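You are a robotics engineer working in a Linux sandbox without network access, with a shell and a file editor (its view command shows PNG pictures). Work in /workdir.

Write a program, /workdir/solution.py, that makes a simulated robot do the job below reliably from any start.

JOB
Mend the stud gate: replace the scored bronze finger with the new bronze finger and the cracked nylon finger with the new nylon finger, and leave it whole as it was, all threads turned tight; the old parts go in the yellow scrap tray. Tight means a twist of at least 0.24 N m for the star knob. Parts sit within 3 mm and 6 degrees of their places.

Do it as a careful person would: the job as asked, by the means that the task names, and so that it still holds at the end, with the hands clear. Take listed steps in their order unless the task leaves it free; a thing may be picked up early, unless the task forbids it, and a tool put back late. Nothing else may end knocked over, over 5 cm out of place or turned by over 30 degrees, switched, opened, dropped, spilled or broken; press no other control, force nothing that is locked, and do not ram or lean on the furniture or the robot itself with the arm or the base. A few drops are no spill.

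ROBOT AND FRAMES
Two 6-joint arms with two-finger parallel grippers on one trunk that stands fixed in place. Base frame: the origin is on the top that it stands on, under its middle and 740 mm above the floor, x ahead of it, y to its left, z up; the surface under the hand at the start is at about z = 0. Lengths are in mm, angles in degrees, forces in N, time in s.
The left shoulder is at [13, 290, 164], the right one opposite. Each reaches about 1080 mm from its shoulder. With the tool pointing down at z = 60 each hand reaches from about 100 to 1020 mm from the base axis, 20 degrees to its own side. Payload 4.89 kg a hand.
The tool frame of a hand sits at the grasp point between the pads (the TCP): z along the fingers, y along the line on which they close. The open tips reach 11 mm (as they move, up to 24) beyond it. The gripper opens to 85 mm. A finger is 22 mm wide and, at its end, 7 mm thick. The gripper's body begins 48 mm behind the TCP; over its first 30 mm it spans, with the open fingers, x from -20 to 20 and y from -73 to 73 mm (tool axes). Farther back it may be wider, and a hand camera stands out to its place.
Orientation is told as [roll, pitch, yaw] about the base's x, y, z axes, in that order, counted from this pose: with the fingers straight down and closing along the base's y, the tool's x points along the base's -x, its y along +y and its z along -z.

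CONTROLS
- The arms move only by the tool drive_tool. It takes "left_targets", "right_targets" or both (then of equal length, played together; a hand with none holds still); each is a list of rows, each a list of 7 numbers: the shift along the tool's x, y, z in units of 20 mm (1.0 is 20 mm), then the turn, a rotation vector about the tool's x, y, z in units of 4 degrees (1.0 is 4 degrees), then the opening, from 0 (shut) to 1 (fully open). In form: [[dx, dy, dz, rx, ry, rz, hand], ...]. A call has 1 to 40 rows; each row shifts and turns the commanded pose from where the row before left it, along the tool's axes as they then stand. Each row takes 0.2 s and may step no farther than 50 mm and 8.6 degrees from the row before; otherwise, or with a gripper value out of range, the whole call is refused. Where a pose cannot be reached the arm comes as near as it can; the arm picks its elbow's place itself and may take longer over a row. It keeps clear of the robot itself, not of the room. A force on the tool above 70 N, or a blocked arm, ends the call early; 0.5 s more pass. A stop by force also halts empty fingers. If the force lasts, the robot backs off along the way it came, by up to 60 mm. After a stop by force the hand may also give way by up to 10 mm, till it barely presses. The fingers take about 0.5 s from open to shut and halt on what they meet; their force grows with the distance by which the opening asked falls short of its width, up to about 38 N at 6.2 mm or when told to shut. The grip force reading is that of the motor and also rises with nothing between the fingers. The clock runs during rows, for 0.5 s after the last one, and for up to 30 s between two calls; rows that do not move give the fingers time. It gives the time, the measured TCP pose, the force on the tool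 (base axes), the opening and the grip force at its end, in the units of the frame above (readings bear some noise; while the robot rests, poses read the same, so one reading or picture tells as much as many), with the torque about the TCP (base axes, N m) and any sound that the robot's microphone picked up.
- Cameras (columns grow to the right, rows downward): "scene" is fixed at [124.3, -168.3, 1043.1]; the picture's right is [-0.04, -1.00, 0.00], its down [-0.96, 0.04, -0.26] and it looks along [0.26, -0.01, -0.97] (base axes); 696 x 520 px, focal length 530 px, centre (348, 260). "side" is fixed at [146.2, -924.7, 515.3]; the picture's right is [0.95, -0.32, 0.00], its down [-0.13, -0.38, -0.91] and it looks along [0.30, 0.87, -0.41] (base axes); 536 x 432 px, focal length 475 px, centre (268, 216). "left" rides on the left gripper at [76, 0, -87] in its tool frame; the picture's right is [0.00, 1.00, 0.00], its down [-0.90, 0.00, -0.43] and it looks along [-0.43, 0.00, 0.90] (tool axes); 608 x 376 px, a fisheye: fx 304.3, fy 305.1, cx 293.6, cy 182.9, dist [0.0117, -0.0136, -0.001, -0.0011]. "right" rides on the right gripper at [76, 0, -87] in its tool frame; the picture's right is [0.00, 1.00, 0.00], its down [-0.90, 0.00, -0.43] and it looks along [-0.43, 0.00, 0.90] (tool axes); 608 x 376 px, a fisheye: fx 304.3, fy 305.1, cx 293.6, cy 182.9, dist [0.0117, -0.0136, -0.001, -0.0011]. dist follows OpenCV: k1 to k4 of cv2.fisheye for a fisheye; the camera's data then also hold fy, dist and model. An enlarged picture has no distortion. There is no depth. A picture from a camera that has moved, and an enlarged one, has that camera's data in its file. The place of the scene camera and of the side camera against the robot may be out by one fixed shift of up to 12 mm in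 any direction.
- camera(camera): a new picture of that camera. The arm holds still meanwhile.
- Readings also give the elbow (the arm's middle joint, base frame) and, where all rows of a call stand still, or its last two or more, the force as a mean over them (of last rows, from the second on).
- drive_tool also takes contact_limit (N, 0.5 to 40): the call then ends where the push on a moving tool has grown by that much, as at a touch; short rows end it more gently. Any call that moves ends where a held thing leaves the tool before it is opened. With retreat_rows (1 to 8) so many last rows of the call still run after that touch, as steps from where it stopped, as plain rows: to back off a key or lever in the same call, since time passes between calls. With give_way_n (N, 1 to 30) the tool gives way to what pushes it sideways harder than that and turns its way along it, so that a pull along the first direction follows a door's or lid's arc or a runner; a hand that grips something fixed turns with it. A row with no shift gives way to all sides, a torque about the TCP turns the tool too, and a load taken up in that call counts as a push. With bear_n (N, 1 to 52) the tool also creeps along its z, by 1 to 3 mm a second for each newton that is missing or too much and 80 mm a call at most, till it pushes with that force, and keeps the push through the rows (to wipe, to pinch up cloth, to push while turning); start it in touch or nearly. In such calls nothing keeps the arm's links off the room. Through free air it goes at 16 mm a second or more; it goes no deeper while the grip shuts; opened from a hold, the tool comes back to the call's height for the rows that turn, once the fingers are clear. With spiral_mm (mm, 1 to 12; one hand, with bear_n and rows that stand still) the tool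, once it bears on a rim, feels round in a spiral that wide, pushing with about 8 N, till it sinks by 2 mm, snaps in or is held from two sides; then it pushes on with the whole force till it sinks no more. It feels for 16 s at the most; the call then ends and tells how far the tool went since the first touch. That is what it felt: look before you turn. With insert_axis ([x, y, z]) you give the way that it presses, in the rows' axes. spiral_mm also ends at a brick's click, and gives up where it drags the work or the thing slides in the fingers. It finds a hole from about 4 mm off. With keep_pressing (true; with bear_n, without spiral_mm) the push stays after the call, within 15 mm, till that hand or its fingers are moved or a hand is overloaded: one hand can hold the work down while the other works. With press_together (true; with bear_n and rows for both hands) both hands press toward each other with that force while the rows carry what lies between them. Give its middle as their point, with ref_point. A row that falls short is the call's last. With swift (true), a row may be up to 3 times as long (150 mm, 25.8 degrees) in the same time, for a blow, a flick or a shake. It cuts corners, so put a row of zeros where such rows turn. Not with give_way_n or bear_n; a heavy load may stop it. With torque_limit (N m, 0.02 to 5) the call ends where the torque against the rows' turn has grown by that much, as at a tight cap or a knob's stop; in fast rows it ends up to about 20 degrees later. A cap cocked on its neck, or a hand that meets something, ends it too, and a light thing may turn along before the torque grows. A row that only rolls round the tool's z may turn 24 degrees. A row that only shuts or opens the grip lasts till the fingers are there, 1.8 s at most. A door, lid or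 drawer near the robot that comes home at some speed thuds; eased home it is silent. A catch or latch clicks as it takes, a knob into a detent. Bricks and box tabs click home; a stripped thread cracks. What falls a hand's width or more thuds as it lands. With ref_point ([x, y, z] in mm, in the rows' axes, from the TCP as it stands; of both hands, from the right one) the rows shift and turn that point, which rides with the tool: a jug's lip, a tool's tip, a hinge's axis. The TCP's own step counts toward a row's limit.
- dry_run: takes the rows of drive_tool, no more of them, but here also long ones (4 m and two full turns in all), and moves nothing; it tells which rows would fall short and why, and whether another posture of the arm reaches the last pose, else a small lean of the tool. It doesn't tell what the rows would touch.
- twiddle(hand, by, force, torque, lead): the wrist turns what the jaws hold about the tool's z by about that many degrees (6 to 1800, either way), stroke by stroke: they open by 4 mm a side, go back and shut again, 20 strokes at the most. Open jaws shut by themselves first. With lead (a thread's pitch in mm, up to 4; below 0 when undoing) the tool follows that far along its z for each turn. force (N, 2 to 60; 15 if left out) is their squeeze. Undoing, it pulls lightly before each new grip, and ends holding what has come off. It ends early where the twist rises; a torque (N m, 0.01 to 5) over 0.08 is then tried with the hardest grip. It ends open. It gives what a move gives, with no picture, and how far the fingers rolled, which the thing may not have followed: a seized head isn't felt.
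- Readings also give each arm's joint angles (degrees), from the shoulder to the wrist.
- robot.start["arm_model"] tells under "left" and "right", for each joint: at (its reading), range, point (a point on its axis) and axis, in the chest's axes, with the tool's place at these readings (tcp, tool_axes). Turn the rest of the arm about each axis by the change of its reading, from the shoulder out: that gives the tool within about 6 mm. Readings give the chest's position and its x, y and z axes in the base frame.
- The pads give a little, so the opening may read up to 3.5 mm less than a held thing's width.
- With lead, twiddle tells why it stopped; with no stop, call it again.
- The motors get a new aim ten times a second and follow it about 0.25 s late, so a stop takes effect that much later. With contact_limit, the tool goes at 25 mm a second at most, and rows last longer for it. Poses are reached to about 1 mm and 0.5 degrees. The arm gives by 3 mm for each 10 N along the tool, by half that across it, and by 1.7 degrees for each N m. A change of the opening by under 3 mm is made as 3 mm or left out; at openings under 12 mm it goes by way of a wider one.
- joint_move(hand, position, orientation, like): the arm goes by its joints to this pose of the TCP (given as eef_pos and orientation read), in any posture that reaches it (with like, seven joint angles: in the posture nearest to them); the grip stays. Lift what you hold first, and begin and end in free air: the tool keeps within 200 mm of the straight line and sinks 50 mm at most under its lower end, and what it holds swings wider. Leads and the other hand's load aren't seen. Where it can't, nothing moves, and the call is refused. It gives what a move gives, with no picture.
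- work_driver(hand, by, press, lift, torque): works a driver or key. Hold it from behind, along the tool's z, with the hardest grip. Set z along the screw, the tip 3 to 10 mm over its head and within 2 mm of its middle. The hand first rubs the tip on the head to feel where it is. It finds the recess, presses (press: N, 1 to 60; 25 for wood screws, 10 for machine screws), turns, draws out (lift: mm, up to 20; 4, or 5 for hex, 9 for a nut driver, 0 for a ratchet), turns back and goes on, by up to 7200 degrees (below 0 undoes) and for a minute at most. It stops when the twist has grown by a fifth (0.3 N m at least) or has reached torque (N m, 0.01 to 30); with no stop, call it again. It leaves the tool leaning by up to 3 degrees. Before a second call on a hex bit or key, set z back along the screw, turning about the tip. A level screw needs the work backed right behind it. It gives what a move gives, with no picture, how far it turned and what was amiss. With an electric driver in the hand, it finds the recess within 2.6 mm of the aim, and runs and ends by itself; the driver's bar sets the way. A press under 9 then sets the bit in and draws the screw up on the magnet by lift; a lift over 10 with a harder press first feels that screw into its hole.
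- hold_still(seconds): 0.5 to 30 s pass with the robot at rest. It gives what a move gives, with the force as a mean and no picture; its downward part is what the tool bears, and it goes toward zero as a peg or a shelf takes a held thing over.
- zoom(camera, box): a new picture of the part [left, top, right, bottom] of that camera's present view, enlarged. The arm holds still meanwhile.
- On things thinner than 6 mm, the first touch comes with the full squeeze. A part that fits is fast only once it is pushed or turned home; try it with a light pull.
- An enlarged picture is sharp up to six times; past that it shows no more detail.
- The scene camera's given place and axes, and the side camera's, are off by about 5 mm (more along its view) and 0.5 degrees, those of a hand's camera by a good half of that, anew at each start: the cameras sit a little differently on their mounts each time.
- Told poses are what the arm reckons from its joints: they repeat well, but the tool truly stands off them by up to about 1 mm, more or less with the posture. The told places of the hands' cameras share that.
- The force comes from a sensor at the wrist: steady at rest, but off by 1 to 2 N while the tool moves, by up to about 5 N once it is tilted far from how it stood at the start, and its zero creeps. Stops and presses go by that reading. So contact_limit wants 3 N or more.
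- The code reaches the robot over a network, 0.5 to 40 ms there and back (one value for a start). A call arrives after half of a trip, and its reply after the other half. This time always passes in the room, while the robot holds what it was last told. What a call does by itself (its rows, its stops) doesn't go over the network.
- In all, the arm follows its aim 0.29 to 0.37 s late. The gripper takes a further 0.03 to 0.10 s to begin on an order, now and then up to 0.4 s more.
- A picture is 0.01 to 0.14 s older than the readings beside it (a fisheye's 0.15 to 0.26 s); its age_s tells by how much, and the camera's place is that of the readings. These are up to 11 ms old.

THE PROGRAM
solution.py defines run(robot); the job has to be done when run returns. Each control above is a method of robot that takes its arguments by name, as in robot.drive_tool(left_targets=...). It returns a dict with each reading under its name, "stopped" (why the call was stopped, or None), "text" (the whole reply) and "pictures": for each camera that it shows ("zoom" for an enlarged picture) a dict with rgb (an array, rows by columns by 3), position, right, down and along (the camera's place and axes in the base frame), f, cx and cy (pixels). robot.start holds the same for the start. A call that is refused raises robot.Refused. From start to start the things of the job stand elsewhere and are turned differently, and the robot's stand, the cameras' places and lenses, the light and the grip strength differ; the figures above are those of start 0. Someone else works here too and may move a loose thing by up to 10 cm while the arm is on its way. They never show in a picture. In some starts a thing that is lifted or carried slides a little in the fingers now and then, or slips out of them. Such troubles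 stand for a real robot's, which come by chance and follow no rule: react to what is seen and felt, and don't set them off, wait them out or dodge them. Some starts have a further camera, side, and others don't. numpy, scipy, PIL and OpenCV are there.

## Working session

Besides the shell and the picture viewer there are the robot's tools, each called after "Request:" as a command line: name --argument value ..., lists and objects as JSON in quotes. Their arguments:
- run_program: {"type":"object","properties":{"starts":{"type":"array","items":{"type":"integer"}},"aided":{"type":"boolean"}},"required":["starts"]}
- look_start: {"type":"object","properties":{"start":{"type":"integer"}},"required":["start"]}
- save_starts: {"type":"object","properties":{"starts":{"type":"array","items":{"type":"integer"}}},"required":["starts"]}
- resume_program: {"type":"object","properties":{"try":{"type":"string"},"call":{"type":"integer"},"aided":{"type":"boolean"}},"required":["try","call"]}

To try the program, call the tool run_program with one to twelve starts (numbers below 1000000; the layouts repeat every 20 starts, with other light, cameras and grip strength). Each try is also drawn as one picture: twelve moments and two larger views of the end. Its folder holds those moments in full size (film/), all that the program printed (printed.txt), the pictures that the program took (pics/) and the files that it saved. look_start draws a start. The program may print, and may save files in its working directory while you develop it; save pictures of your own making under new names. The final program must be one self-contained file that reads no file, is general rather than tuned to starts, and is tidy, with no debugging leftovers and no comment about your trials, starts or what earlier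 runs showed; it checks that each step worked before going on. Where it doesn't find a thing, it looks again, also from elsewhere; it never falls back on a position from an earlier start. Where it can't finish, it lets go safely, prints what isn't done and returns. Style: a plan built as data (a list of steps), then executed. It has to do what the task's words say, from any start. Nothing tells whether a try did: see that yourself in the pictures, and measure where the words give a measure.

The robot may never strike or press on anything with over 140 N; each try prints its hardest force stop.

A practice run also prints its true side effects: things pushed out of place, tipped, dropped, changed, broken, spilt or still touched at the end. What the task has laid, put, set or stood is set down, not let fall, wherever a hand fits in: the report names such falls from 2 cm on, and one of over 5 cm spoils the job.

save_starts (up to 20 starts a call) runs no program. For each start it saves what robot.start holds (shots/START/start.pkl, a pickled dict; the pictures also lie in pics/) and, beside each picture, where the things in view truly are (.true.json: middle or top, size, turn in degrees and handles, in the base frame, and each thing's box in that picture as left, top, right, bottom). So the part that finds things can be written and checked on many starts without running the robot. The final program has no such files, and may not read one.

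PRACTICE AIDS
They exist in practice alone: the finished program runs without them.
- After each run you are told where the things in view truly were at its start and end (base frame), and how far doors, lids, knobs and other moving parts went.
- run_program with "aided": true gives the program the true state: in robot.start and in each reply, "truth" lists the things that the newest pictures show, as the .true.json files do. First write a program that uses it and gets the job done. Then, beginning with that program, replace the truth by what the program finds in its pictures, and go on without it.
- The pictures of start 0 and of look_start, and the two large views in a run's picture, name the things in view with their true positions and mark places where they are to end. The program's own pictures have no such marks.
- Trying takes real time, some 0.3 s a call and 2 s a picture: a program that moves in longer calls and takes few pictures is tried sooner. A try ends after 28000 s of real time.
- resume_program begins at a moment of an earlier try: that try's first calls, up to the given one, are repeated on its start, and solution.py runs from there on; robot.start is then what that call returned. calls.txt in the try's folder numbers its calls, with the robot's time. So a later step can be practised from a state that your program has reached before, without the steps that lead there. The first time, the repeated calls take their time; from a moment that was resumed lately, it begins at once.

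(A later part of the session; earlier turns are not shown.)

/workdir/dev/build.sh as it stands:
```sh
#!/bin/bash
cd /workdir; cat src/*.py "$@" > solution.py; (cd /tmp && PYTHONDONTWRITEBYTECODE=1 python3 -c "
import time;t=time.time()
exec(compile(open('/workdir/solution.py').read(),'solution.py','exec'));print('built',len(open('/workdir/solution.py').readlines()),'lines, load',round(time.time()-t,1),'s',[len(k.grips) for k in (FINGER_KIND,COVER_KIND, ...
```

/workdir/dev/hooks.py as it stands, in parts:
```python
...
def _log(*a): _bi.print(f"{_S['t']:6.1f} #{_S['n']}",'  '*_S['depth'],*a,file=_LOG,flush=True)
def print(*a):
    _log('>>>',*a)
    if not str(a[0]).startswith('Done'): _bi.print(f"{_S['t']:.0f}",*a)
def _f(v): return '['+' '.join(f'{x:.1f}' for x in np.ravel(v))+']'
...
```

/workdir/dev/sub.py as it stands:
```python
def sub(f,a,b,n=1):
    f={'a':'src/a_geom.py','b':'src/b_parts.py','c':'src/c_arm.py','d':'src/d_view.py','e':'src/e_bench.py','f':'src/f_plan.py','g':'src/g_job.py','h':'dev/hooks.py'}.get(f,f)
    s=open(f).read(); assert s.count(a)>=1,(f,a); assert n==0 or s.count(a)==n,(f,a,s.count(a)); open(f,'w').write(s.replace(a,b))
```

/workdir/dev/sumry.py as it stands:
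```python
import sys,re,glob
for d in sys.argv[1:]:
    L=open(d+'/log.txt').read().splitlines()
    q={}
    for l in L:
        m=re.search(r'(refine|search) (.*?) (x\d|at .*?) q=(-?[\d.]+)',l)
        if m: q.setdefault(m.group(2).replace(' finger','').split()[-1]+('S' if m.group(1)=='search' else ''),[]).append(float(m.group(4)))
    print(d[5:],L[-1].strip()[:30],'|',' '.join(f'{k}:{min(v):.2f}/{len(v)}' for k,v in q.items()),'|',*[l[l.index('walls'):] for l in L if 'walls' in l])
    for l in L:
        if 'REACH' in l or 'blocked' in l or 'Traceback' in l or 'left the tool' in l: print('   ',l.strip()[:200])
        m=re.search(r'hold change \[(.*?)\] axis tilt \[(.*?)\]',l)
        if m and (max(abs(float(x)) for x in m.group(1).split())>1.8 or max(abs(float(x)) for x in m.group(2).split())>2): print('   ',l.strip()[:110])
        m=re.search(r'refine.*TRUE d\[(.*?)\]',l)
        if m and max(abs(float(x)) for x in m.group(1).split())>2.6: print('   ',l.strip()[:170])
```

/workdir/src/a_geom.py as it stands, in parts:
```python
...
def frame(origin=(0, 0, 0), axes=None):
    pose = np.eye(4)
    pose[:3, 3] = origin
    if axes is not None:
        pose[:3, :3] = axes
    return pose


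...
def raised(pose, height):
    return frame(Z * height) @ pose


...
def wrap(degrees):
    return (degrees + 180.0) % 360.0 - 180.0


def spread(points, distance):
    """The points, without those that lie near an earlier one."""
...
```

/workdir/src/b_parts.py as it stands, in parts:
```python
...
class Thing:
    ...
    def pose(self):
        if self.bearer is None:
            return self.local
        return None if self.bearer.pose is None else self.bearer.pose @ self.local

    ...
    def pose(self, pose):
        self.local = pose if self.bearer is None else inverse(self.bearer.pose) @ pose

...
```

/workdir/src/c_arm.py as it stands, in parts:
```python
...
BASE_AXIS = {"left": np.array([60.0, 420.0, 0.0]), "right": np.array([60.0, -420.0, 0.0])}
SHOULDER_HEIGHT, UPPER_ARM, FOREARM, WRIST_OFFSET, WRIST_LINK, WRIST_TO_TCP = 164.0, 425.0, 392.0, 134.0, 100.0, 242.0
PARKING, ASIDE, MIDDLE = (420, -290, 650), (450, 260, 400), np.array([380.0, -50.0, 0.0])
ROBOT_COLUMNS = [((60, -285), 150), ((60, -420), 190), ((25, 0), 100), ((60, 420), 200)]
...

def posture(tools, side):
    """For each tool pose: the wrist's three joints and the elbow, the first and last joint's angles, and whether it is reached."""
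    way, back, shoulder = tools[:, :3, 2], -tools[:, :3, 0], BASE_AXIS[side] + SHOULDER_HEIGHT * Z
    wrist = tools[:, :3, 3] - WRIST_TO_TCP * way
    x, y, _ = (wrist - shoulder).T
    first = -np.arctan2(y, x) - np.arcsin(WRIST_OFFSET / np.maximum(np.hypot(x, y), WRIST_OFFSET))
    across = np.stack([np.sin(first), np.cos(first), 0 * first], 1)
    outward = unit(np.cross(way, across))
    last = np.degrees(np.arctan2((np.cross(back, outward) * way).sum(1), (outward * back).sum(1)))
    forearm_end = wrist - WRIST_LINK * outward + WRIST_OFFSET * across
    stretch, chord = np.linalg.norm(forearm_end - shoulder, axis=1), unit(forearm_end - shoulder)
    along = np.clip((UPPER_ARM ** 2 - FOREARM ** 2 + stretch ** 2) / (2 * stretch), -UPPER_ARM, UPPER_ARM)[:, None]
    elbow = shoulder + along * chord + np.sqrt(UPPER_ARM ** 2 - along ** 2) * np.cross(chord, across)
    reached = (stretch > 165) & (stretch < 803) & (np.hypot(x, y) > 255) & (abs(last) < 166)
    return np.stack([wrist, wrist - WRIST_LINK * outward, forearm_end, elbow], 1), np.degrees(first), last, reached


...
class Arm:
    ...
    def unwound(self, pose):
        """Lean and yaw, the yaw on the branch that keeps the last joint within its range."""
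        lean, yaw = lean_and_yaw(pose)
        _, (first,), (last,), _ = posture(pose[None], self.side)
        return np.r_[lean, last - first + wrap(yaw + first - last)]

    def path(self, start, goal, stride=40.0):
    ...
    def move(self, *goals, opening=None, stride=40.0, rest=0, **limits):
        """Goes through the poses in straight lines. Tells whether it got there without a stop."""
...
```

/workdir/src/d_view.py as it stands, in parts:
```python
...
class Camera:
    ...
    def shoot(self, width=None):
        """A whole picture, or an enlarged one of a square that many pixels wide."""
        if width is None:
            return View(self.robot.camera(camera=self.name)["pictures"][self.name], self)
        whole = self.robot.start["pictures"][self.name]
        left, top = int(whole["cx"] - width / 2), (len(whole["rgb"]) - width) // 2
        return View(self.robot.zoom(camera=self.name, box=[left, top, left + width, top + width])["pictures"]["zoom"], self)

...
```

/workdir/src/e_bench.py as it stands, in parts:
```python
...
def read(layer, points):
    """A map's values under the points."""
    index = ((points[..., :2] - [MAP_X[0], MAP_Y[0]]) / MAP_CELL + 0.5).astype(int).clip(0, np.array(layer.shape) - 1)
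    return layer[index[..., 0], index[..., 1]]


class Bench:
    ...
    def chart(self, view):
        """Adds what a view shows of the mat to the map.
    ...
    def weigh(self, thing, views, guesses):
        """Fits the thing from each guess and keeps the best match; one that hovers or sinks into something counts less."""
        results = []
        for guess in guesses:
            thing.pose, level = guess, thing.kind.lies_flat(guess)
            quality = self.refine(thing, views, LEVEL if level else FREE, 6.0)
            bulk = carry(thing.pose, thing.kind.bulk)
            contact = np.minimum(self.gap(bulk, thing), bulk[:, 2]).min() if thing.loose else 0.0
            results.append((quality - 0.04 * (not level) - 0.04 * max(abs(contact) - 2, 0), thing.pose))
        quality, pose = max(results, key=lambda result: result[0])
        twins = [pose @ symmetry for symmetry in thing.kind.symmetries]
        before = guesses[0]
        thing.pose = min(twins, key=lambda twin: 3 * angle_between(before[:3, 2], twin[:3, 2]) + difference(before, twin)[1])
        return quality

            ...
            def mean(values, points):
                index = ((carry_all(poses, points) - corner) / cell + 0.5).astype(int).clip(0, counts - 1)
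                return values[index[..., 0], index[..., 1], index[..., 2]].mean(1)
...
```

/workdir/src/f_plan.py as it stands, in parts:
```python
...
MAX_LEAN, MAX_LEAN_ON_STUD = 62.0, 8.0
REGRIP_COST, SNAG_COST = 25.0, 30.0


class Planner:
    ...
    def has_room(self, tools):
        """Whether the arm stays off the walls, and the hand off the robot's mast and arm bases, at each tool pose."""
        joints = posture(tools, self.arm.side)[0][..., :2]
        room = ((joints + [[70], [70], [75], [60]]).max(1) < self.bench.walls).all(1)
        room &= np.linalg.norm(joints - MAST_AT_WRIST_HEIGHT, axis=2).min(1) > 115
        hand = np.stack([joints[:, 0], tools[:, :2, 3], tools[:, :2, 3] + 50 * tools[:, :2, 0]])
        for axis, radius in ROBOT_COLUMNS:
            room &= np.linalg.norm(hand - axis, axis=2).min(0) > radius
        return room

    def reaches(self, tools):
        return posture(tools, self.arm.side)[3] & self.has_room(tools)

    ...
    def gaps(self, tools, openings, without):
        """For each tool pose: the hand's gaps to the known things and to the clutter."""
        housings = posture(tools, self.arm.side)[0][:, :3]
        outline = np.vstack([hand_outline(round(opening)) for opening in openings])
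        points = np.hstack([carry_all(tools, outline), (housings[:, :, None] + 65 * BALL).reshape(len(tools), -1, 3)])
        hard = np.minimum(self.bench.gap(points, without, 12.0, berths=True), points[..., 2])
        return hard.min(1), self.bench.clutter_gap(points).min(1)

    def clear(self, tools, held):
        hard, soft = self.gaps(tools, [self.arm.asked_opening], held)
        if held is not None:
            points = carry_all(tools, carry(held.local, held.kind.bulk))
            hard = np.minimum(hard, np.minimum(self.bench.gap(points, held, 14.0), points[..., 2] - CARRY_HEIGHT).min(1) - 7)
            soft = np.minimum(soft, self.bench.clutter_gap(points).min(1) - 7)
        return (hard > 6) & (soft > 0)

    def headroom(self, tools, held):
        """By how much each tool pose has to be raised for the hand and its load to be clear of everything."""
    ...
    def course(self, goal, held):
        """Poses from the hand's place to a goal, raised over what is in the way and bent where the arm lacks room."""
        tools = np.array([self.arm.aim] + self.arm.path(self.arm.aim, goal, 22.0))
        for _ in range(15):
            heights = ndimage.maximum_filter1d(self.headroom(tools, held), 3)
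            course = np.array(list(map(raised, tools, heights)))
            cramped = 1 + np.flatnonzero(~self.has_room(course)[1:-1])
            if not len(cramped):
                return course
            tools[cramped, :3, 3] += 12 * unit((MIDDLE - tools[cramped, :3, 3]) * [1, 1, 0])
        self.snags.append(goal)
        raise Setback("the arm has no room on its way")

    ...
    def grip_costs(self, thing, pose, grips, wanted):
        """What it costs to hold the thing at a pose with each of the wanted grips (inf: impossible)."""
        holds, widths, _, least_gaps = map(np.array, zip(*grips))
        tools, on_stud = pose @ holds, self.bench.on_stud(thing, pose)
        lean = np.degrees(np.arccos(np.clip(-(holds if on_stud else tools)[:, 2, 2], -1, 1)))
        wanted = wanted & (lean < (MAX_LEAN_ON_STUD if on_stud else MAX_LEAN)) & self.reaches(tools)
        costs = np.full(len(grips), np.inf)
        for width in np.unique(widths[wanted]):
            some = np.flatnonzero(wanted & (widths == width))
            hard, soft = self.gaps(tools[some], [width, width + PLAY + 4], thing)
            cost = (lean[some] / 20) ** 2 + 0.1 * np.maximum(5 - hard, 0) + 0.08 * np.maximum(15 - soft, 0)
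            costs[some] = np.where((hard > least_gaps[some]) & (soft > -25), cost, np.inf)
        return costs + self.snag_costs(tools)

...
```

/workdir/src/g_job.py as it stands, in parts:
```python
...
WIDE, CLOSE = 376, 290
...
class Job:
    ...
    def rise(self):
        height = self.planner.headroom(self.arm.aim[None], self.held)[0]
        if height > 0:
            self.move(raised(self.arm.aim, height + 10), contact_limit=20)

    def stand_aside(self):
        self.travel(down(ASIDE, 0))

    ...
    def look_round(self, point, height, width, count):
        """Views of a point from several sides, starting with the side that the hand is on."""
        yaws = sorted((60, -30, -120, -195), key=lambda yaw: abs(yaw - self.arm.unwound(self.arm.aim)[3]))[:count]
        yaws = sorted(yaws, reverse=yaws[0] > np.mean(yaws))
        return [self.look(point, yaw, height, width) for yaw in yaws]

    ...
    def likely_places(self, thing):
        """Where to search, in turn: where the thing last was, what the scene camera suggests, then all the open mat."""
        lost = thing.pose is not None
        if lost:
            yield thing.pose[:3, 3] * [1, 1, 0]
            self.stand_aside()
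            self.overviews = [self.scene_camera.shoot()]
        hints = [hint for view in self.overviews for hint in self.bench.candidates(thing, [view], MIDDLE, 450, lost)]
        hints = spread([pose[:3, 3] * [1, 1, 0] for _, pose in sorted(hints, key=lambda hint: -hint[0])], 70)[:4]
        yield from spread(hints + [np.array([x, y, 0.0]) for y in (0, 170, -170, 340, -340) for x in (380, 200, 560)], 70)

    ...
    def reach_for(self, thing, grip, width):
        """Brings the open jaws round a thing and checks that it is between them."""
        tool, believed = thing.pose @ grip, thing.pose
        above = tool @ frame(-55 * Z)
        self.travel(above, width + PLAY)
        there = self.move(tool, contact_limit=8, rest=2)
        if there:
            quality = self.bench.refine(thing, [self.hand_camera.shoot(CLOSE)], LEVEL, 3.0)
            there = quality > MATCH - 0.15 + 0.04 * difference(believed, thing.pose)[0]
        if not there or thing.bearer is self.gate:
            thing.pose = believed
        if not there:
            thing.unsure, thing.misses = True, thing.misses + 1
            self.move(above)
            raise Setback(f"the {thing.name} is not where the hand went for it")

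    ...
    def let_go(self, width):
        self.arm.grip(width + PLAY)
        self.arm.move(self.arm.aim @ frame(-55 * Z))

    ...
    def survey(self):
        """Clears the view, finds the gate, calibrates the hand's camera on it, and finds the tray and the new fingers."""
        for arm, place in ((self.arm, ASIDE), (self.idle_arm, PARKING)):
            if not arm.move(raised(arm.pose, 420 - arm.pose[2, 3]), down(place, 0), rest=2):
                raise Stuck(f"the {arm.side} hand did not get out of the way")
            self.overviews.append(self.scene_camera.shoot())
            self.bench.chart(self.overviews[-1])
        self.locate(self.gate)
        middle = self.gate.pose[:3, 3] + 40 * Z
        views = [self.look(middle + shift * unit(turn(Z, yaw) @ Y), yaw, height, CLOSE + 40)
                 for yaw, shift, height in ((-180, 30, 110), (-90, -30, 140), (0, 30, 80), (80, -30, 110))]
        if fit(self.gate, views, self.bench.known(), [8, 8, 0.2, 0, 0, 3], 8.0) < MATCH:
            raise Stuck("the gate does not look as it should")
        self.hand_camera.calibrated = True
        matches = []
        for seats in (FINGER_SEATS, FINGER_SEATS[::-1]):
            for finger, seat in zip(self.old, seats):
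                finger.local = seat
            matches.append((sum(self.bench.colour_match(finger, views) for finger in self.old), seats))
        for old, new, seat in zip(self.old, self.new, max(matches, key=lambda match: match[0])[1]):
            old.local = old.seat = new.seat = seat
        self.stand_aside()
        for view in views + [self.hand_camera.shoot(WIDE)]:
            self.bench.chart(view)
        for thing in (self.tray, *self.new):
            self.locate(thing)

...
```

View /tmp/a.png

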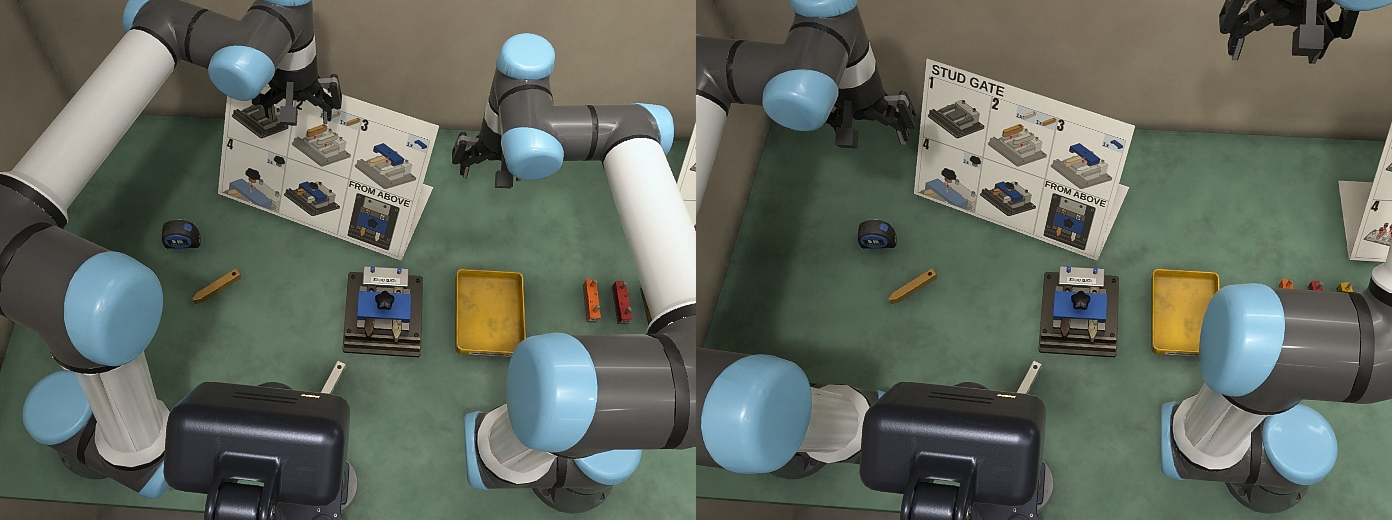

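```bash
cd /workdir && python - <<'E'
exec(open('dev/sub.py').read())
sub('e','''        """Fits the thing from each guess and keeps the best match; one that hovers or sinks into something counts less."""
''','''        """Fits the thing from each guess and keeps the best match.

        One that hovers, sinks into something or might be a mere rim of the tall clutter counts less.
        """
''')
sub('e','''            results.append((quality - 0.04 * (not level) - 0.04 * max(abs(contact) - 2, 0), thing.pose))
''','''            at_rim = read(self.tall_room, bulk).mean() < 20
            results.append((quality - 0.04 * (not level) - 0.04 * max(abs(contact) - 2, 0) - 0.15 * at_rim, thing.pose))
''')
sub('c','''def posture(tools, side):
    """For each tool pose: the wrist's three joints and the elbow, the first and last joint's angles, and whether it is reached."""
''','''# The places of the wrist's three joints and the elbow, the first and last joint's angles, and two verdicts.
Posture = collections.namedtuple("Posture", "joints first last overstretched reached")


def posture(tools, side):
    """How the arm stands at each tool pose."""
''')
sub('c','''    reached = (stretch > 165) & (stretch < 803) & (np.hypot(x, y) > 255) & (abs(last) < 166)
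    return np.stack([wrist, wrist - WRIST_LINK * outward, forearm_end, elbow], 1), np.degrees(first), last, reached
''','''    reached = (stretch > 165) & (stretch < FULL_STRETCH) & (np.hypot(x, y) > 255) & (abs(last) < 166)
    joints = np.stack([wrist, wrist - WRIST_LINK * outward, forearm_end, elbow], 1)
    return Posture(joints, np.degrees(first), last, stretch > FULL_STRETCH + 3, reached)
''')
sub('c','''PARKING, ASIDE''','''FULL_STRETCH = 803.0
PARKING, ASIDE''')
sub('c','''        _, (first,), (last,), _ = posture(pose[None], self.side)
        return np.r_[lean, last - first + wrap(yaw + first - last)]
''','''        stance = posture(pose[None], self.side)
        return np.r_[lean, stance.last - stance.first + wrap(yaw + stance.first - stance.last)]
''')
sub('f','posture(tools, self.arm.side)[0][..., :2]','posture(tools, self.arm.side).joints[..., :2]')
sub('f','posture(tools, self.arm.side)[3]','posture(tools, self.arm.side).reached')
sub('f','posture(tools, self.arm.side)[0][:, :3]','posture(tools, self.arm.side).joints[:, :3]')
sub('f','''bent where the arm lacks room."""''','''bent where the arm lacks room or length."""''')
sub('f','''            cramped = 1 + np.flatnonzero(~self.has_room(course)[1:-1])
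            if not len(cramped):
''','''            cramped = np.pad(~self.has_room(course)[1:-1], 1) | posture(course, self.arm.side).overstretched
            if not cramped.any():
''')
sub('f','''        costs = np.full(len(grips), np.inf)
''','''        wanted &= ~posture(tools @ APPROACH, self.arm.side).overstretched
        costs = np.full(len(grips), np.inf)
''')
sub('f','''REGRIP_COST, SNAG_COST = 25.0, 30.0
''','''REGRIP_COST, SNAG_COST = 25.0, 30.0
APPROACH = frame(-55 * Z)
''')
sub('g','above = tool @ frame(-55 * Z)','above = tool @ APPROACH')
sub('g','self.arm.move(self.arm.aim @ frame(-55 * Z))','self.arm.move(self.arm.aim @ APPROACH)')
sub('g','''        height = self.planner.headroom(self.arm.aim[None], self.held)[0]
        if height > 0:
            self.move(raised(self.arm.aim, height + 10), contact_limit=20)
''','''        if not self.planner.clear(self.arm.aim[None], self.held)[0]:
            self.move(raised(self.planner.course(self.arm.aim, self.held)[0], 10), contact_limit=20)
''')
sub('g','''        hints = spread([pose[:3, 3] * [1, 1, 0] for _, pose in sorted(hints, key=lambda hint: -hint[0])], 70)[:4]
''','''        hints = [pose[:3, 3] * [1, 1, 0] for _, pose in sorted(hints, key=lambda hint: -hint[0])]
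        hints = spread([hint for hint in hints if hint[0] > BASE_AXIS["left"][0]], 70)[:4]
''')
sub('g','''        for arm, place in ((self.arm, ASIDE), (self.idle_arm, PARKING)):
''','''        self.bench.chart(self.scene_camera.shoot())
        for arm, place in ((self.arm, ASIDE), (self.idle_arm, PARKING)):
''')
sub('g','''        for view in views + [self.hand_camera.shoot(WIDE)]:
''','''        for view in [self.overviews[-1], *views, self.hand_camera.shoot(WIDE)]:
''')
E
grep -n "posture(" src/*.py dev/*.py | grep -v "^src/c_arm" | cut -c1-160; dev/build.sh dev/hooks.py
```

```text
src/f_plan.py:17:        joints = posture(tools, self.arm.side).joints[..., :2]
src/f_plan.py:26:        return posture(tools, self.arm.side).reached & self.has_room(tools)
src/f_plan.py:35:        housings = posture(tools, self.arm.side).joints[:, :3]
src/f_plan.py:65:            cramped = np.pad(~self.has_room(course)[1:-1], 1) | posture(course, self.arm.side).overstretched
src/f_plan.py:89:        wanted &= ~posture(tools @ APPROACH, self.arm.side).overstretched
dev/probe2.py:15:                h=posture(p[None],'left')
0 built 1540 lines, load 1.8 s [2336, 882, 2056] 170
```

Request:
run_program --starts '[53,52,55,56,57,59,73,72]' --aided true

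```text
start 53: the program ran to its end; ended at 771 s after 228 calls; force stops 0; side effects: none; picture: runs/032_start53/film.png
truly, at the start (base frame, mm): new bronze finger middle [367.0, 255.0, 10.0], turned -140.0 degrees; new nylon finger middle [176.0, 14.0, 10.0], turned -113.0 degrees; gate cover middle [330.0, -80.0, 48.0], turned -90.0 degrees; star knob middle [330.0, -80.0, 72.0], turned -90.0 degrees; scored bronze finger middle [320.0, -54.0, 40.0], turned -90.0 degrees; cracked nylon finger middle [320.0, -106.0, 40.0], turned -90.0 degrees; gate scrap top [345.0, -285.0, 4.0], turned -90.0 degrees; stud gate leaflet middle [612.0, 57.0, 133.0], turned -109.0 degrees; yellow scrap tray middle [345.0, -285.0, 15.0], turned -90.0 degrees; orange valve middle [385.0, -485.0, 24.0], turned -89.0 degrees; red valve middle [385.0, -543.0, 24.0], turned -87.0 degrees; tape measure middle [470.0, 343.0, 33.0], turned -85.0 degrees; white valve middle [263.0, -485.0, 24.0], turned -95.0 degrees; yellow valve middle [385.0, -601.0, 24.0], turned -85.0 degrees
truly, at the end (base frame, mm): new bronze finger middle [320.0, -54.0, 40.0], turned -90.0 degrees; new nylon finger middle [320.0, -106.0, 40.0], turned -90.0 degrees; gate cover middle [330.0, -80.0, 48.0], turned -90.0 degrees; star knob middle [330.0, -80.0, 72.0], turned -106.0 degrees; scored bronze finger middle [346.0, -255.0, 14.0], turned -90.0 degrees; cracked nylon finger middle [346.0, -315.0, 14.0], turned -90.0 degrees; gate scrap top [345.0, -285.0, 4.0], turned -90.0 degrees; tape measure middle [470.0, 343.0, 33.0], turned -85.0 degrees; stud gate leaflet middle [612.0, 57.0, 133.0], turned -109.0 degrees

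start 52: the program ran to its end; ended at 765 s after 228 calls; force stops 0; side effects: none; picture: runs/032_start52/film.png
truly, at the start (base frame, mm): new bronze finger middle [362.0, 2.0, 10.0], turned -161.0 degrees; new nylon finger middle [154.0, -111.0, 10.0], turned -24.0 degrees; gate cover middle [280.0, -130.0, 48.0], turned -90.0 degrees; star knob middle [280.0, -130.0, 72.0], turned -90.0 degrees; scored bronze finger middle [271.0, -104.0, 40.0], turned -90.0 degrees; cracked nylon finger middle [271.0, -156.0, 40.0], turned -90.0 degrees; gate scrap top [295.0, -335.0, 4.0], turned -90.0 degrees; stud gate leaflet middle [546.0, -201.0, 133.0], turned -87.0 degrees; red valve middle [335.0, -593.0, 24.0], turned -87.0 degrees; orange valve middle [335.0, -535.0, 24.0], turned -89.0 degrees; yellow valve middle [335.0, -651.0, 24.0], turned -85.0 degrees; valve island leaflet middle [534.0, -880.0, 133.0], turned -90.0 degrees; green valve middle [213.0, -593.0, 24.0], turned -93.0 degrees; white valve middle [213.0, -535.0, 24.0], turned -95.0 degrees; blue valve middle [213.0, -651.0, 24.0], turned -91.0 degrees; tape measure middle [420.0, 293.0, 33.0], turned -85.0 degrees
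truly, at the end (base frame, mm): new bronze finger middle [270.0, -104.0, 40.0], turned -90.0 degrees; new nylon finger middle [270.0, -156.0, 40.0], turned -90.0 degrees; gate cover middle [280.0, -130.0, 48.0], turned -90.0 degrees; star knob middle [280.0, -130.0, 72.0], turned -110.0 degrees; scored bronze finger middle [295.0, -305.0, 14.0], turned -90.0 degrees; cracked nylon finger middle [296.0, -365.0, 14.0], turned -90.0 degrees; gate scrap top [295.0, -335.0, 4.0], turned -90.0 degrees; tape measure middle [420.0, 293.0, 33.0], turned -85.0 degrees

start 55: the program ran to its end; ended at 750 s after 228 calls; force stops 0; side effects: none; picture: runs/032_start55/film.png
truly, at the start (base frame, mm): new bronze finger middle [472.0, 11.0, 10.0], turned -24.0 degrees; new nylon finger middle [370.0, 239.0, 10.0], turned -106.0 degrees; gate cover middle [330.0, -80.0, 48.0], turned -90.0 degrees; star knob middle [330.0, -80.0, 72.0], turned -90.0 degrees; scored bronze finger middle [321.0, -54.0, 40.0], turned -90.0 degrees; cracked nylon finger middle [321.0, -106.0, 40.0], turned -90.0 degrees; gate scrap top [345.0, -285.0, 4.0], turned -90.0 degrees; stud gate leaflet middle [639.0, -110.0, 133.0], turned -94.0 degrees; tape measure middle [469.0, 343.0, 33.0], turned -85.0 degrees; yellow scrap tray middle [345.0, -285.0, 15.0], turned -90.0 degrees; orange valve middle [385.0, -485.0, 24.0], turned -89.0 degrees; red valve middle [385.0, -543.0, 24.0], turned -87.0 degrees
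truly, at the end (base frame, mm): new bronze finger middle [320.0, -54.0, 40.0], turned -90.0 degrees; new nylon finger middle [321.0, -106.0, 40.0], turned -90.0 degrees; gate cover middle [330.0, -80.0, 48.0], turned -90.0 degrees; star knob middle [330.0, -80.0, 72.0], turned -106.0 degrees; scored bronze finger middle [345.0, -255.0, 14.0], turned -90.0 degrees; cracked nylon finger middle [345.0, -315.0, 14.0], turned -90.0 degrees; gate scrap top [345.0, -285.0, 4.0], turned -90.0 degrees; tape measure middle [469.0, 343.0, 33.0], turned -85.0 degrees

start 56: the program ran to its end; ended at 742 s after 227 calls; force stops 0; side effects: none; picture: runs/032_start56/film.png
truly, at the start (base frame, mm): new bronze finger middle [425.0, 131.0, 10.0], turned -13.0 degrees; new nylon finger middle [322.0, 218.0, 10.0], turned 73.0 degrees; gate cover middle [330.0, -80.0, 48.0], turned -90.0 degrees; star knob middle [330.0, -80.0, 72.0], turned -90.0 degrees; scored bronze finger middle [320.0, -54.0, 40.0], turned -90.0 degrees; cracked nylon finger middle [320.0, -106.0, 40.0], turned -90.0 degrees; gate scrap top [345.0, -285.0, 4.0], turned -90.0 degrees; tape measure middle [470.0, 343.0, 33.0], turned -85.0 degrees; stud gate leaflet middle [593.0, -86.0, 133.0], turned -82.0 degrees; yellow scrap tray middle [345.0, -285.0, 15.0], turned -90.0 degrees; orange valve middle [385.0, -485.0, 24.0], turned -89.0 degrees; red valve middle [385.0, -543.0, 24.0], turned -87.0 degrees; white valve middle [263.0, -485.0, 24.0], turned -95.0 degrees; yellow valve middle [385.0, -601.0, 24.0], turned -85.0 degrees; green valve middle [263.0, -543.0, 24.0], turned -93.0 degrees
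truly, at the end (base frame, mm): new bronze finger middle [320.0, -54.0, 40.0], turned -90.0 degrees; new nylon finger middle [321.0, -106.0, 40.0], turned -90.0 degrees; gate cover middle [330.0, -80.0, 48.0], turned -90.0 degrees; star knob middle [330.0, -80.0, 72.0], turned -106.0 degrees; scored bronze finger middle [345.0, -255.0, 14.0], turned -90.0 degrees; cracked nylon finger middle [346.0, -315.0, 14.0], turned -90.0 degrees; gate scrap top [345.0, -285.0, 4.0], turned -90.0 degrees; tape measure middle [470.0, 343.0, 33.0], turned -85.0 degrees

start 57: the program ran to its end; ended at 750 s after 229 calls; force stops 0; side effects: none; picture: runs/032_start57/film.png
truly, at the start (base frame, mm): new bronze finger middle [392.0, -86.0, 10.0], turned 88.0 degrees; new nylon finger middle [279.0, -47.0, 10.0], turned -85.0 degrees; gate cover middle [330.0, -180.0, 48.0], turned -90.0 degrees; star knob middle [330.0, -180.0, 72.0], turned -90.0 degrees; scored bronze finger middle [321.0, -154.0, 40.0], turned -90.0 degrees; cracked nylon finger middle [321.0, -206.0, 40.0], turned -90.0 degrees; gate scrap top [345.0, -385.0, 4.0], turned -90.0 degrees; stud gate leaflet middle [614.0, -72.0, 133.0], turned -106.0 degrees; orange valve middle [385.0, -585.0, 24.0], turned -89.0 degrees; red valve middle [385.0, -643.0, 24.0], turned -87.0 degrees; yellow valve middle [385.0, -701.0, 24.0], turned -85.0 degrees; white valve middle [263.0, -585.0, 24.0], turned -95.0 degrees; green valve middle [263.0, -643.0, 24.0], turned -93.0 degrees; yellow scrap tray middle [345.0, -385.0, 15.0], turned -90.0 degrees; blue valve middle [263.0, -701.0, 24.0], turned -91.0 degrees; torch middle [130.0, 83.0, 22.0], turned -100.0 degrees
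truly, at the end (base frame, mm): new bronze finger middle [321.0, -154.0, 40.0], turned -90.0 degrees; new nylon finger middle [320.0, -206.0, 40.0], turned -90.0 degrees; gate cover middle [330.0, -180.0, 48.0], turned -90.0 degrees; star knob middle [330.0, -180.0, 72.0], turned -106.0 degrees; scored bronze finger middle [344.0, -355.0, 14.0], turned -90.0 degrees; cracked nylon finger middle [345.0, -415.0, 14.0], turned -90.0 degrees; gate scrap top [345.0, -385.0, 4.0], turned -90.0 degrees; tape measure middle [470.0, 243.0, 33.0], turned -85.0 degrees

start 59: the program ran to its end; ended at 807 s after 247 calls; force stops 0; side effects: none; picture: runs/032_start59/film.png
truly, at the start (base frame, mm): new bronze finger middle [295.0, 119.0, 10.0], turned -21.0 degrees; new nylon finger middle [415.0, 20.0, 10.0], turned 42.0 degrees; gate cover middle [330.0, -180.0, 48.0], turned -90.0 degrees; star knob middle [330.0, -180.0, 72.0], turned -90.0 degrees; scored bronze finger middle [321.0, -154.0, 40.0], turned -90.0 degrees; cracked nylon finger middle [321.0, -206.0, 40.0], turned -90.0 degrees; gate scrap top [345.0, -385.0, 4.0], turned -90.0 degrees; yellow scrap tray middle [345.0, -385.0, 15.0], turned -90.0 degrees; orange valve middle [385.0, -585.0, 24.0], turned -89.0 degrees; white valve middle [263.0, -585.0, 24.0], turned -95.0 degrees; red valve middle [385.0, -643.0, 24.0], turned -87.0 degrees; green valve middle [263.0, -643.0, 24.0], turned -93.0 degrees; yellow valve middle [385.0, -701.0, 24.0], turned -85.0 degrees; stud gate leaflet middle [587.0, -193.0, 133.0], turned -93.0 degrees; blue valve middle [263.0, -701.0, 24.0], turned -91.0 degrees; tape measure middle [470.0, 243.0, 33.0], turned -85.0 degrees
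truly, at the end (base frame, mm): new bronze finger middle [320.0, -154.0, 40.0], turned -90.0 degrees; new nylon finger middle [321.0, -206.0, 40.0], turned -90.0 degrees; gate cover middle [330.0, -180.0, 48.0], turned -90.0 degrees; star knob middle [330.0, -180.0, 72.0], turned -111.0 degrees; scored bronze finger middle [345.0, -355.0, 14.0], turned -90.0 degrees; cracked nylon finger middle [346.0, -415.0, 14.0], turned -90.0 degrees; gate scrap top [345.0, -385.0, 4.0], turned -90.0 degrees; tape measure middle [470.0, 243.0, 33.0], turned -85.0 degrees
394 Trying again: the scored bronze finger slipped out of the hand.

start 73: the program ran to its end; ended at 779 s after 230 calls; force stops 0; side effects: none; picture: runs/032_start73/film.png
truly, at the start (base frame, mm): new bronze finger middle [367.0, 255.0, 10.0], turned -140.0 degrees; new nylon finger middle [176.0, 14.0, 10.0], turned -113.0 degrees; gate cover middle [330.0, -80.0, 48.0], turned -90.0 degrees; star knob middle [330.0, -80.0, 72.0], turned -90.0 degrees; scored bronze finger middle [320.0, -54.0, 40.0], turned -90.0 degrees; cracked nylon finger middle [320.0, -106.0, 40.0], turned -90.0 degrees; gate scrap top [345.0, -285.0, 4.0], turned -90.0 degrees; stud gate leaflet middle [612.0, 57.0, 133.0], turned -109.0 degrees; tape measure middle [470.0, 343.0, 33.0], turned -85.0 degrees; orange valve middle [385.0, -485.0, 24.0], turned -89.0 degrees; red valve middle [385.0, -543.0, 24.0], turned -87.0 degrees; yellow valve middle [385.0, -601.0, 24.0], turned -85.0 degrees; yellow scrap tray middle [345.0, -285.0, 15.0], turned -90.0 degrees
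truly, at the end (base frame, mm): new bronze finger middle [320.0, -54.0, 40.0], turned -90.0 degrees; new nylon finger middle [320.0, -106.0, 40.0], turned -90.0 degrees; gate cover middle [330.0, -80.0, 48.0], turned -90.0 degrees; star knob middle [330.0, -80.0, 72.0], turned -109.0 degrees; scored bronze finger middle [344.0, -255.0, 14.0], turned -90.0 degrees; cracked nylon finger middle [345.0, -315.0, 14.0], turned -90.0 degrees; gate scrap top [345.0, -285.0, 4.0], turned -90.0 degrees; tape measure middle [470.0, 343.0, 33.0], turned -85.0 degrees; stud gate leaflet middle [612.0, 57.0, 133.0], turned -109.0 degrees

start 72: the program ran to its end; ended at 744 s after 228 calls; force stops 0; side effects: none; picture: runs/032_start72/film.png
truly, at the start (base frame, mm): new bronze finger middle [362.0, 2.0, 10.0], turned -161.0 degrees; new nylon finger middle [154.0, -111.0, 10.0], turned -24.0 degrees; gate cover middle [280.0, -130.0, 48.0], turned -90.0 degrees; star knob middle [280.0, -130.0, 72.0], turned -90.0 degrees; scored bronze finger middle [271.0, -104.0, 40.0], turned -90.0 degrees; cracked nylon finger middle [271.0, -156.0, 40.0], turned -90.0 degrees; gate scrap top [295.0, -335.0, 4.0], turned -90.0 degrees; stud gate leaflet middle [546.0, -201.0, 133.0], turned -87.0 degrees; orange valve middle [335.0, -535.0, 24.0], turned -89.0 degrees; yellow scrap tray middle [295.0, -335.0, 15.0], turned -90.0 degrees; red valve middle [335.0, -593.0, 24.0], turned -87.0 degrees; yellow valve middle [335.0, -651.0, 24.0], turned -85.0 degrees; white valve middle [213.0, -535.0, 24.0], turned -95.0 degrees; green valve middle [213.0, -593.0, 24.0], turned -93.0 degrees; blue valve middle [213.0, -651.0, 24.0], turned -91.0 degrees
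truly, at the end (base frame, mm): new bronze finger middle [270.0, -104.0, 40.0], turned -90.0 degrees; new nylon finger middle [270.0, -156.0, 40.0], turned -90.0 degrees; gate cover middle [280.0, -130.0, 48.0], turned -90.0 degrees; star knob middle [280.0, -130.0, 72.0], turned -112.0 degrees; scored bronze finger middle [295.0, -305.0, 14.0], turned -90.0 degrees; cracked nylon finger middle [296.0, -365.0, 14.0], turned -90.0 degrees; gate scrap top [295.0, -335.0, 4.0], turned -90.0 degrees; tape measure middle [420.0, 293.0, 33.0], turned -85.0 degrees
```

```bash
cd /workdir && python - <<'E'
import re,glob
for f in sorted(glob.glob('runs/032*/moves.txt')):
    J=[eval(m) for m in re.findall(r'J (\[[^\]]*\])',open(f).read())]
    print(f,min(j[3] for j in J),max(j[3] for j in J),max(abs(j[6]) for j in J))
E
python dev/sumry.py runs/032_* | cut -c1-250; cat dev/stress.py; cat dev/build.sh
cat > dev/raster.py <<'E'


def _sweep(robot):
    job=Job(robot); job.survey()
    rng=np.random.default_rng(int(abs(robot.start['left_eef_pos'][1])*10))
    places=[np.array([x, y, 0.0]) for y in (0, 170, -170, 340, -340) for x in (380, 200, 560)]
    places+=[np.array([rng.uniform(450,800),rng.uniform(-500,500),0]) for _ in range(8)]+[np.array([rng.uniform(60,450),rng.uniform(-500,500),0]) for _ in range(6)]
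    for p in places:
        for h,w in ((160,WIDE),(90,CLOSE))[:1+(rng.random()<.3)]:
            try:
                _log('place',_f(p),h)
                for v in job.look_round(p,h,w,3): job.bench.chart(v)
            except Setback as s:
                print('setback',_f(p),s)
                if job.arm.stopped: job.rise()
    job.stand_aside()
_run=_sweep
E
dev/build.sh dev/hooks.py dev/raster.py
```

```text
runs/032_start52/moves.txt 48.8 145.8 155.4
runs/032_start53/moves.txt 53.2 146.2 155.1
runs/032_start55/moves.txt 53.7 144.6 151.6
runs/032_start56/moves.txt 55.4 146.1 155.7
runs/032_start57/moves.txt 26.9 135.6 159.6
runs/032_start59/moves.txt 25.1 139.3 151.8
runs/032_start72/moves.txt 46.5 144.2 155.2
runs/032_start73/moves.txt 59.4 146.2 153.8
032_start52 765.1 #228  cpu 46.586992207 | gateS:0.92/1 gate:0.91/1 trayS:0.92/1 tray:0.85/4 bronzeS:0.91/1 bronze:0.87/9 nylonS:0.97/1 nylon:0.86/8 knob:0.77/8 cover:0.84/6 | walls [740. 575.]
032_start53 771.2 #228  cpu 44.824663276 | gateS:0.92/1 gate:0.91/1 trayS:1.00/1 tray:0.68/4 bronzeS:0.88/1 bronze:0.91/9 nylonS:0.59/1 nylon:0.89/8 knob:0.76/8 cover:0.85/6 | walls [805. 625.]
032_start55 750.1 #228  cpu 45.033637481 | gateS:0.91/1 gate:0.92/1 trayS:1.00/1 tray:0.89/4 bronzeS:0.96/1 bronze:0.92/9 nylonS:0.97/1 nylon:0.87/8 knob:0.77/8 cover:0.79/6 | walls [780. 630.]
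032_start56 741.8 #227  cpu 43.19023609 | gateS:0.92/1 gate:0.91/1 trayS:1.00/1 tray:0.82/4 bronzeS:0.85/1 bronze:0.86/9 nylonS:0.90/1 nylon:0.87/8 knob:0.75/8 cover:0.78/6 | walls [790. 625.]
032_start57 750.5 #229  cpu 46.757726265 | gateS:0.89/1 gate:0.90/1 trayS:0.95/1 tray:0.85/4 bronzeS:0.86/1 bronze:0.87/9 nylonS:0.84/1 nylon:0.88/8 knob:0.79/8 cover:0.85/6 | walls [785. 525.]
032_start59 806.6 #247  cpu 53.89337546 | gateS:0.91/1 gate:0.92/1 trayS:1.00/1 tray:0.76/5 bronzeS:0.90/2 bronze:0.79/11 nylonS:0.97/1 nylon:0.88/8 knob:0.78/8 cover:0.80/6 | walls [780. 530.]
    390.0 #101    drive_tool {'contact_limit': 20} -> stopped in row 1 (left hand): the held thing left the tool; the comman [309.4, -155.0, 90.1] op 0.0 F [-0.5, 0.0, -0.6] T [0.0, -0.08, -0.02]
    595.0 #213    hold change [0.3 0.3 2.7] axis tilt [-0.1 -0.2 0.0] rot [-0.1 -0.2 -0.0]
032_start72 744.0 #228  cpu 45.828429207 | gateS:0.91/1 gate:0.90/1 trayS:1.00/1 tray:0.88/4 bronzeS:0.95/1 bronze:0.88/9 nylonS:0.96/1 nylon:0.87/8 knob:0.74/8 cover:0.83/6 | walls [730. 575.]
032_start73 779.3 #230  cpu 44.332105929 | gateS:0.91/1 gate:0.90/1 trayS:0.92/1 tray:0.84/4 bronzeS:0.91/1 bronze:0.91/9 nylonS:0.96/1 nylon:0.89/8 knob:0.75/8 cover:0.82/6 | walls [780. 625.]


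# ======== practice only: lets things go on their way, to exercise the recovery
_CH={'star knob':.5,'gate cover':.5}; _DEF=.6; _MAXD=2
_put=Job.put; _tr=Job.travel; _S['drops']={}
def _put2(j,th,goal,bearer):
    if 'rng' not in _S: _S['rng']=np.random.default_rng(int(abs(j.arm.robot.start['pictures']['left']['rgb'].astype(int).sum())))
    key=(th.name,bearer is j.gate)
    _S['drop']=_S['rng'].random()<_CH.get(th.name,_DEF) and _S['drops'].get(key,0)<_MAXD
    if _S['drop']: _S['drops'][key]=_S['drops'].get(key,0)+1
    return _put(j,th,goal,bearer)
def _tr2(j,goal,opening=None):
    if _S.get('drop') and j.held is not None:
        _S['drop']=False; r=_S['rng']; th=j.held
        c=list(j.planner.course(goal,th)); k=r.integers(1,len(c)+1)
        j.move(c[0],contact_limit=20); j.move(*c[:k])
        if r.random()<.4:
            j.move(raised(j.arm.aim,15)); j.move(frame(j.arm.aim[:3,3],turn(unit(r.normal(size=3)*[1,1,0]),r.uniform(10,35))@j.arm.aim[:3,:3]))
        _log('STRESS drop',th.name,'at',_f(th.pose[:3,3]),'up',_f(th.pose[2,:3]))
        j.arm.move(*[raised(p,j.arm.aim[2,3]-p[2,3]) for p in c[k:k+1]],opening=th.width+20,rest=2); j.arm.move(raised(j.arm.aim,25)); j.arm.grip(0); j.move(rest=1)
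    return _tr(j,goal,opening)
Job.put=_put2; Job.travel=_tr2
#!/bin/bash
cd /workdir; cat src/*.py "$@" > solution.py; (cd /tmp && PYTHONDONTWRITEBYTECODE=1 python3 -c "
import time;t=time.time()
exec(compile(open('/workdir/solution.py').read(),'solution.py','exec'));print('built',len(open('/workdir/solution.py').readlines()),'lines, load',round(time.time()-t,1),'s',[len(k.grips) for k in (FINGER_KIND,COVER_KIND,KNOB_KIND)],len(hand_outline(30)))")
0 built 1557 lines, load 1.7 s [2336, 882, 2056] 170
```

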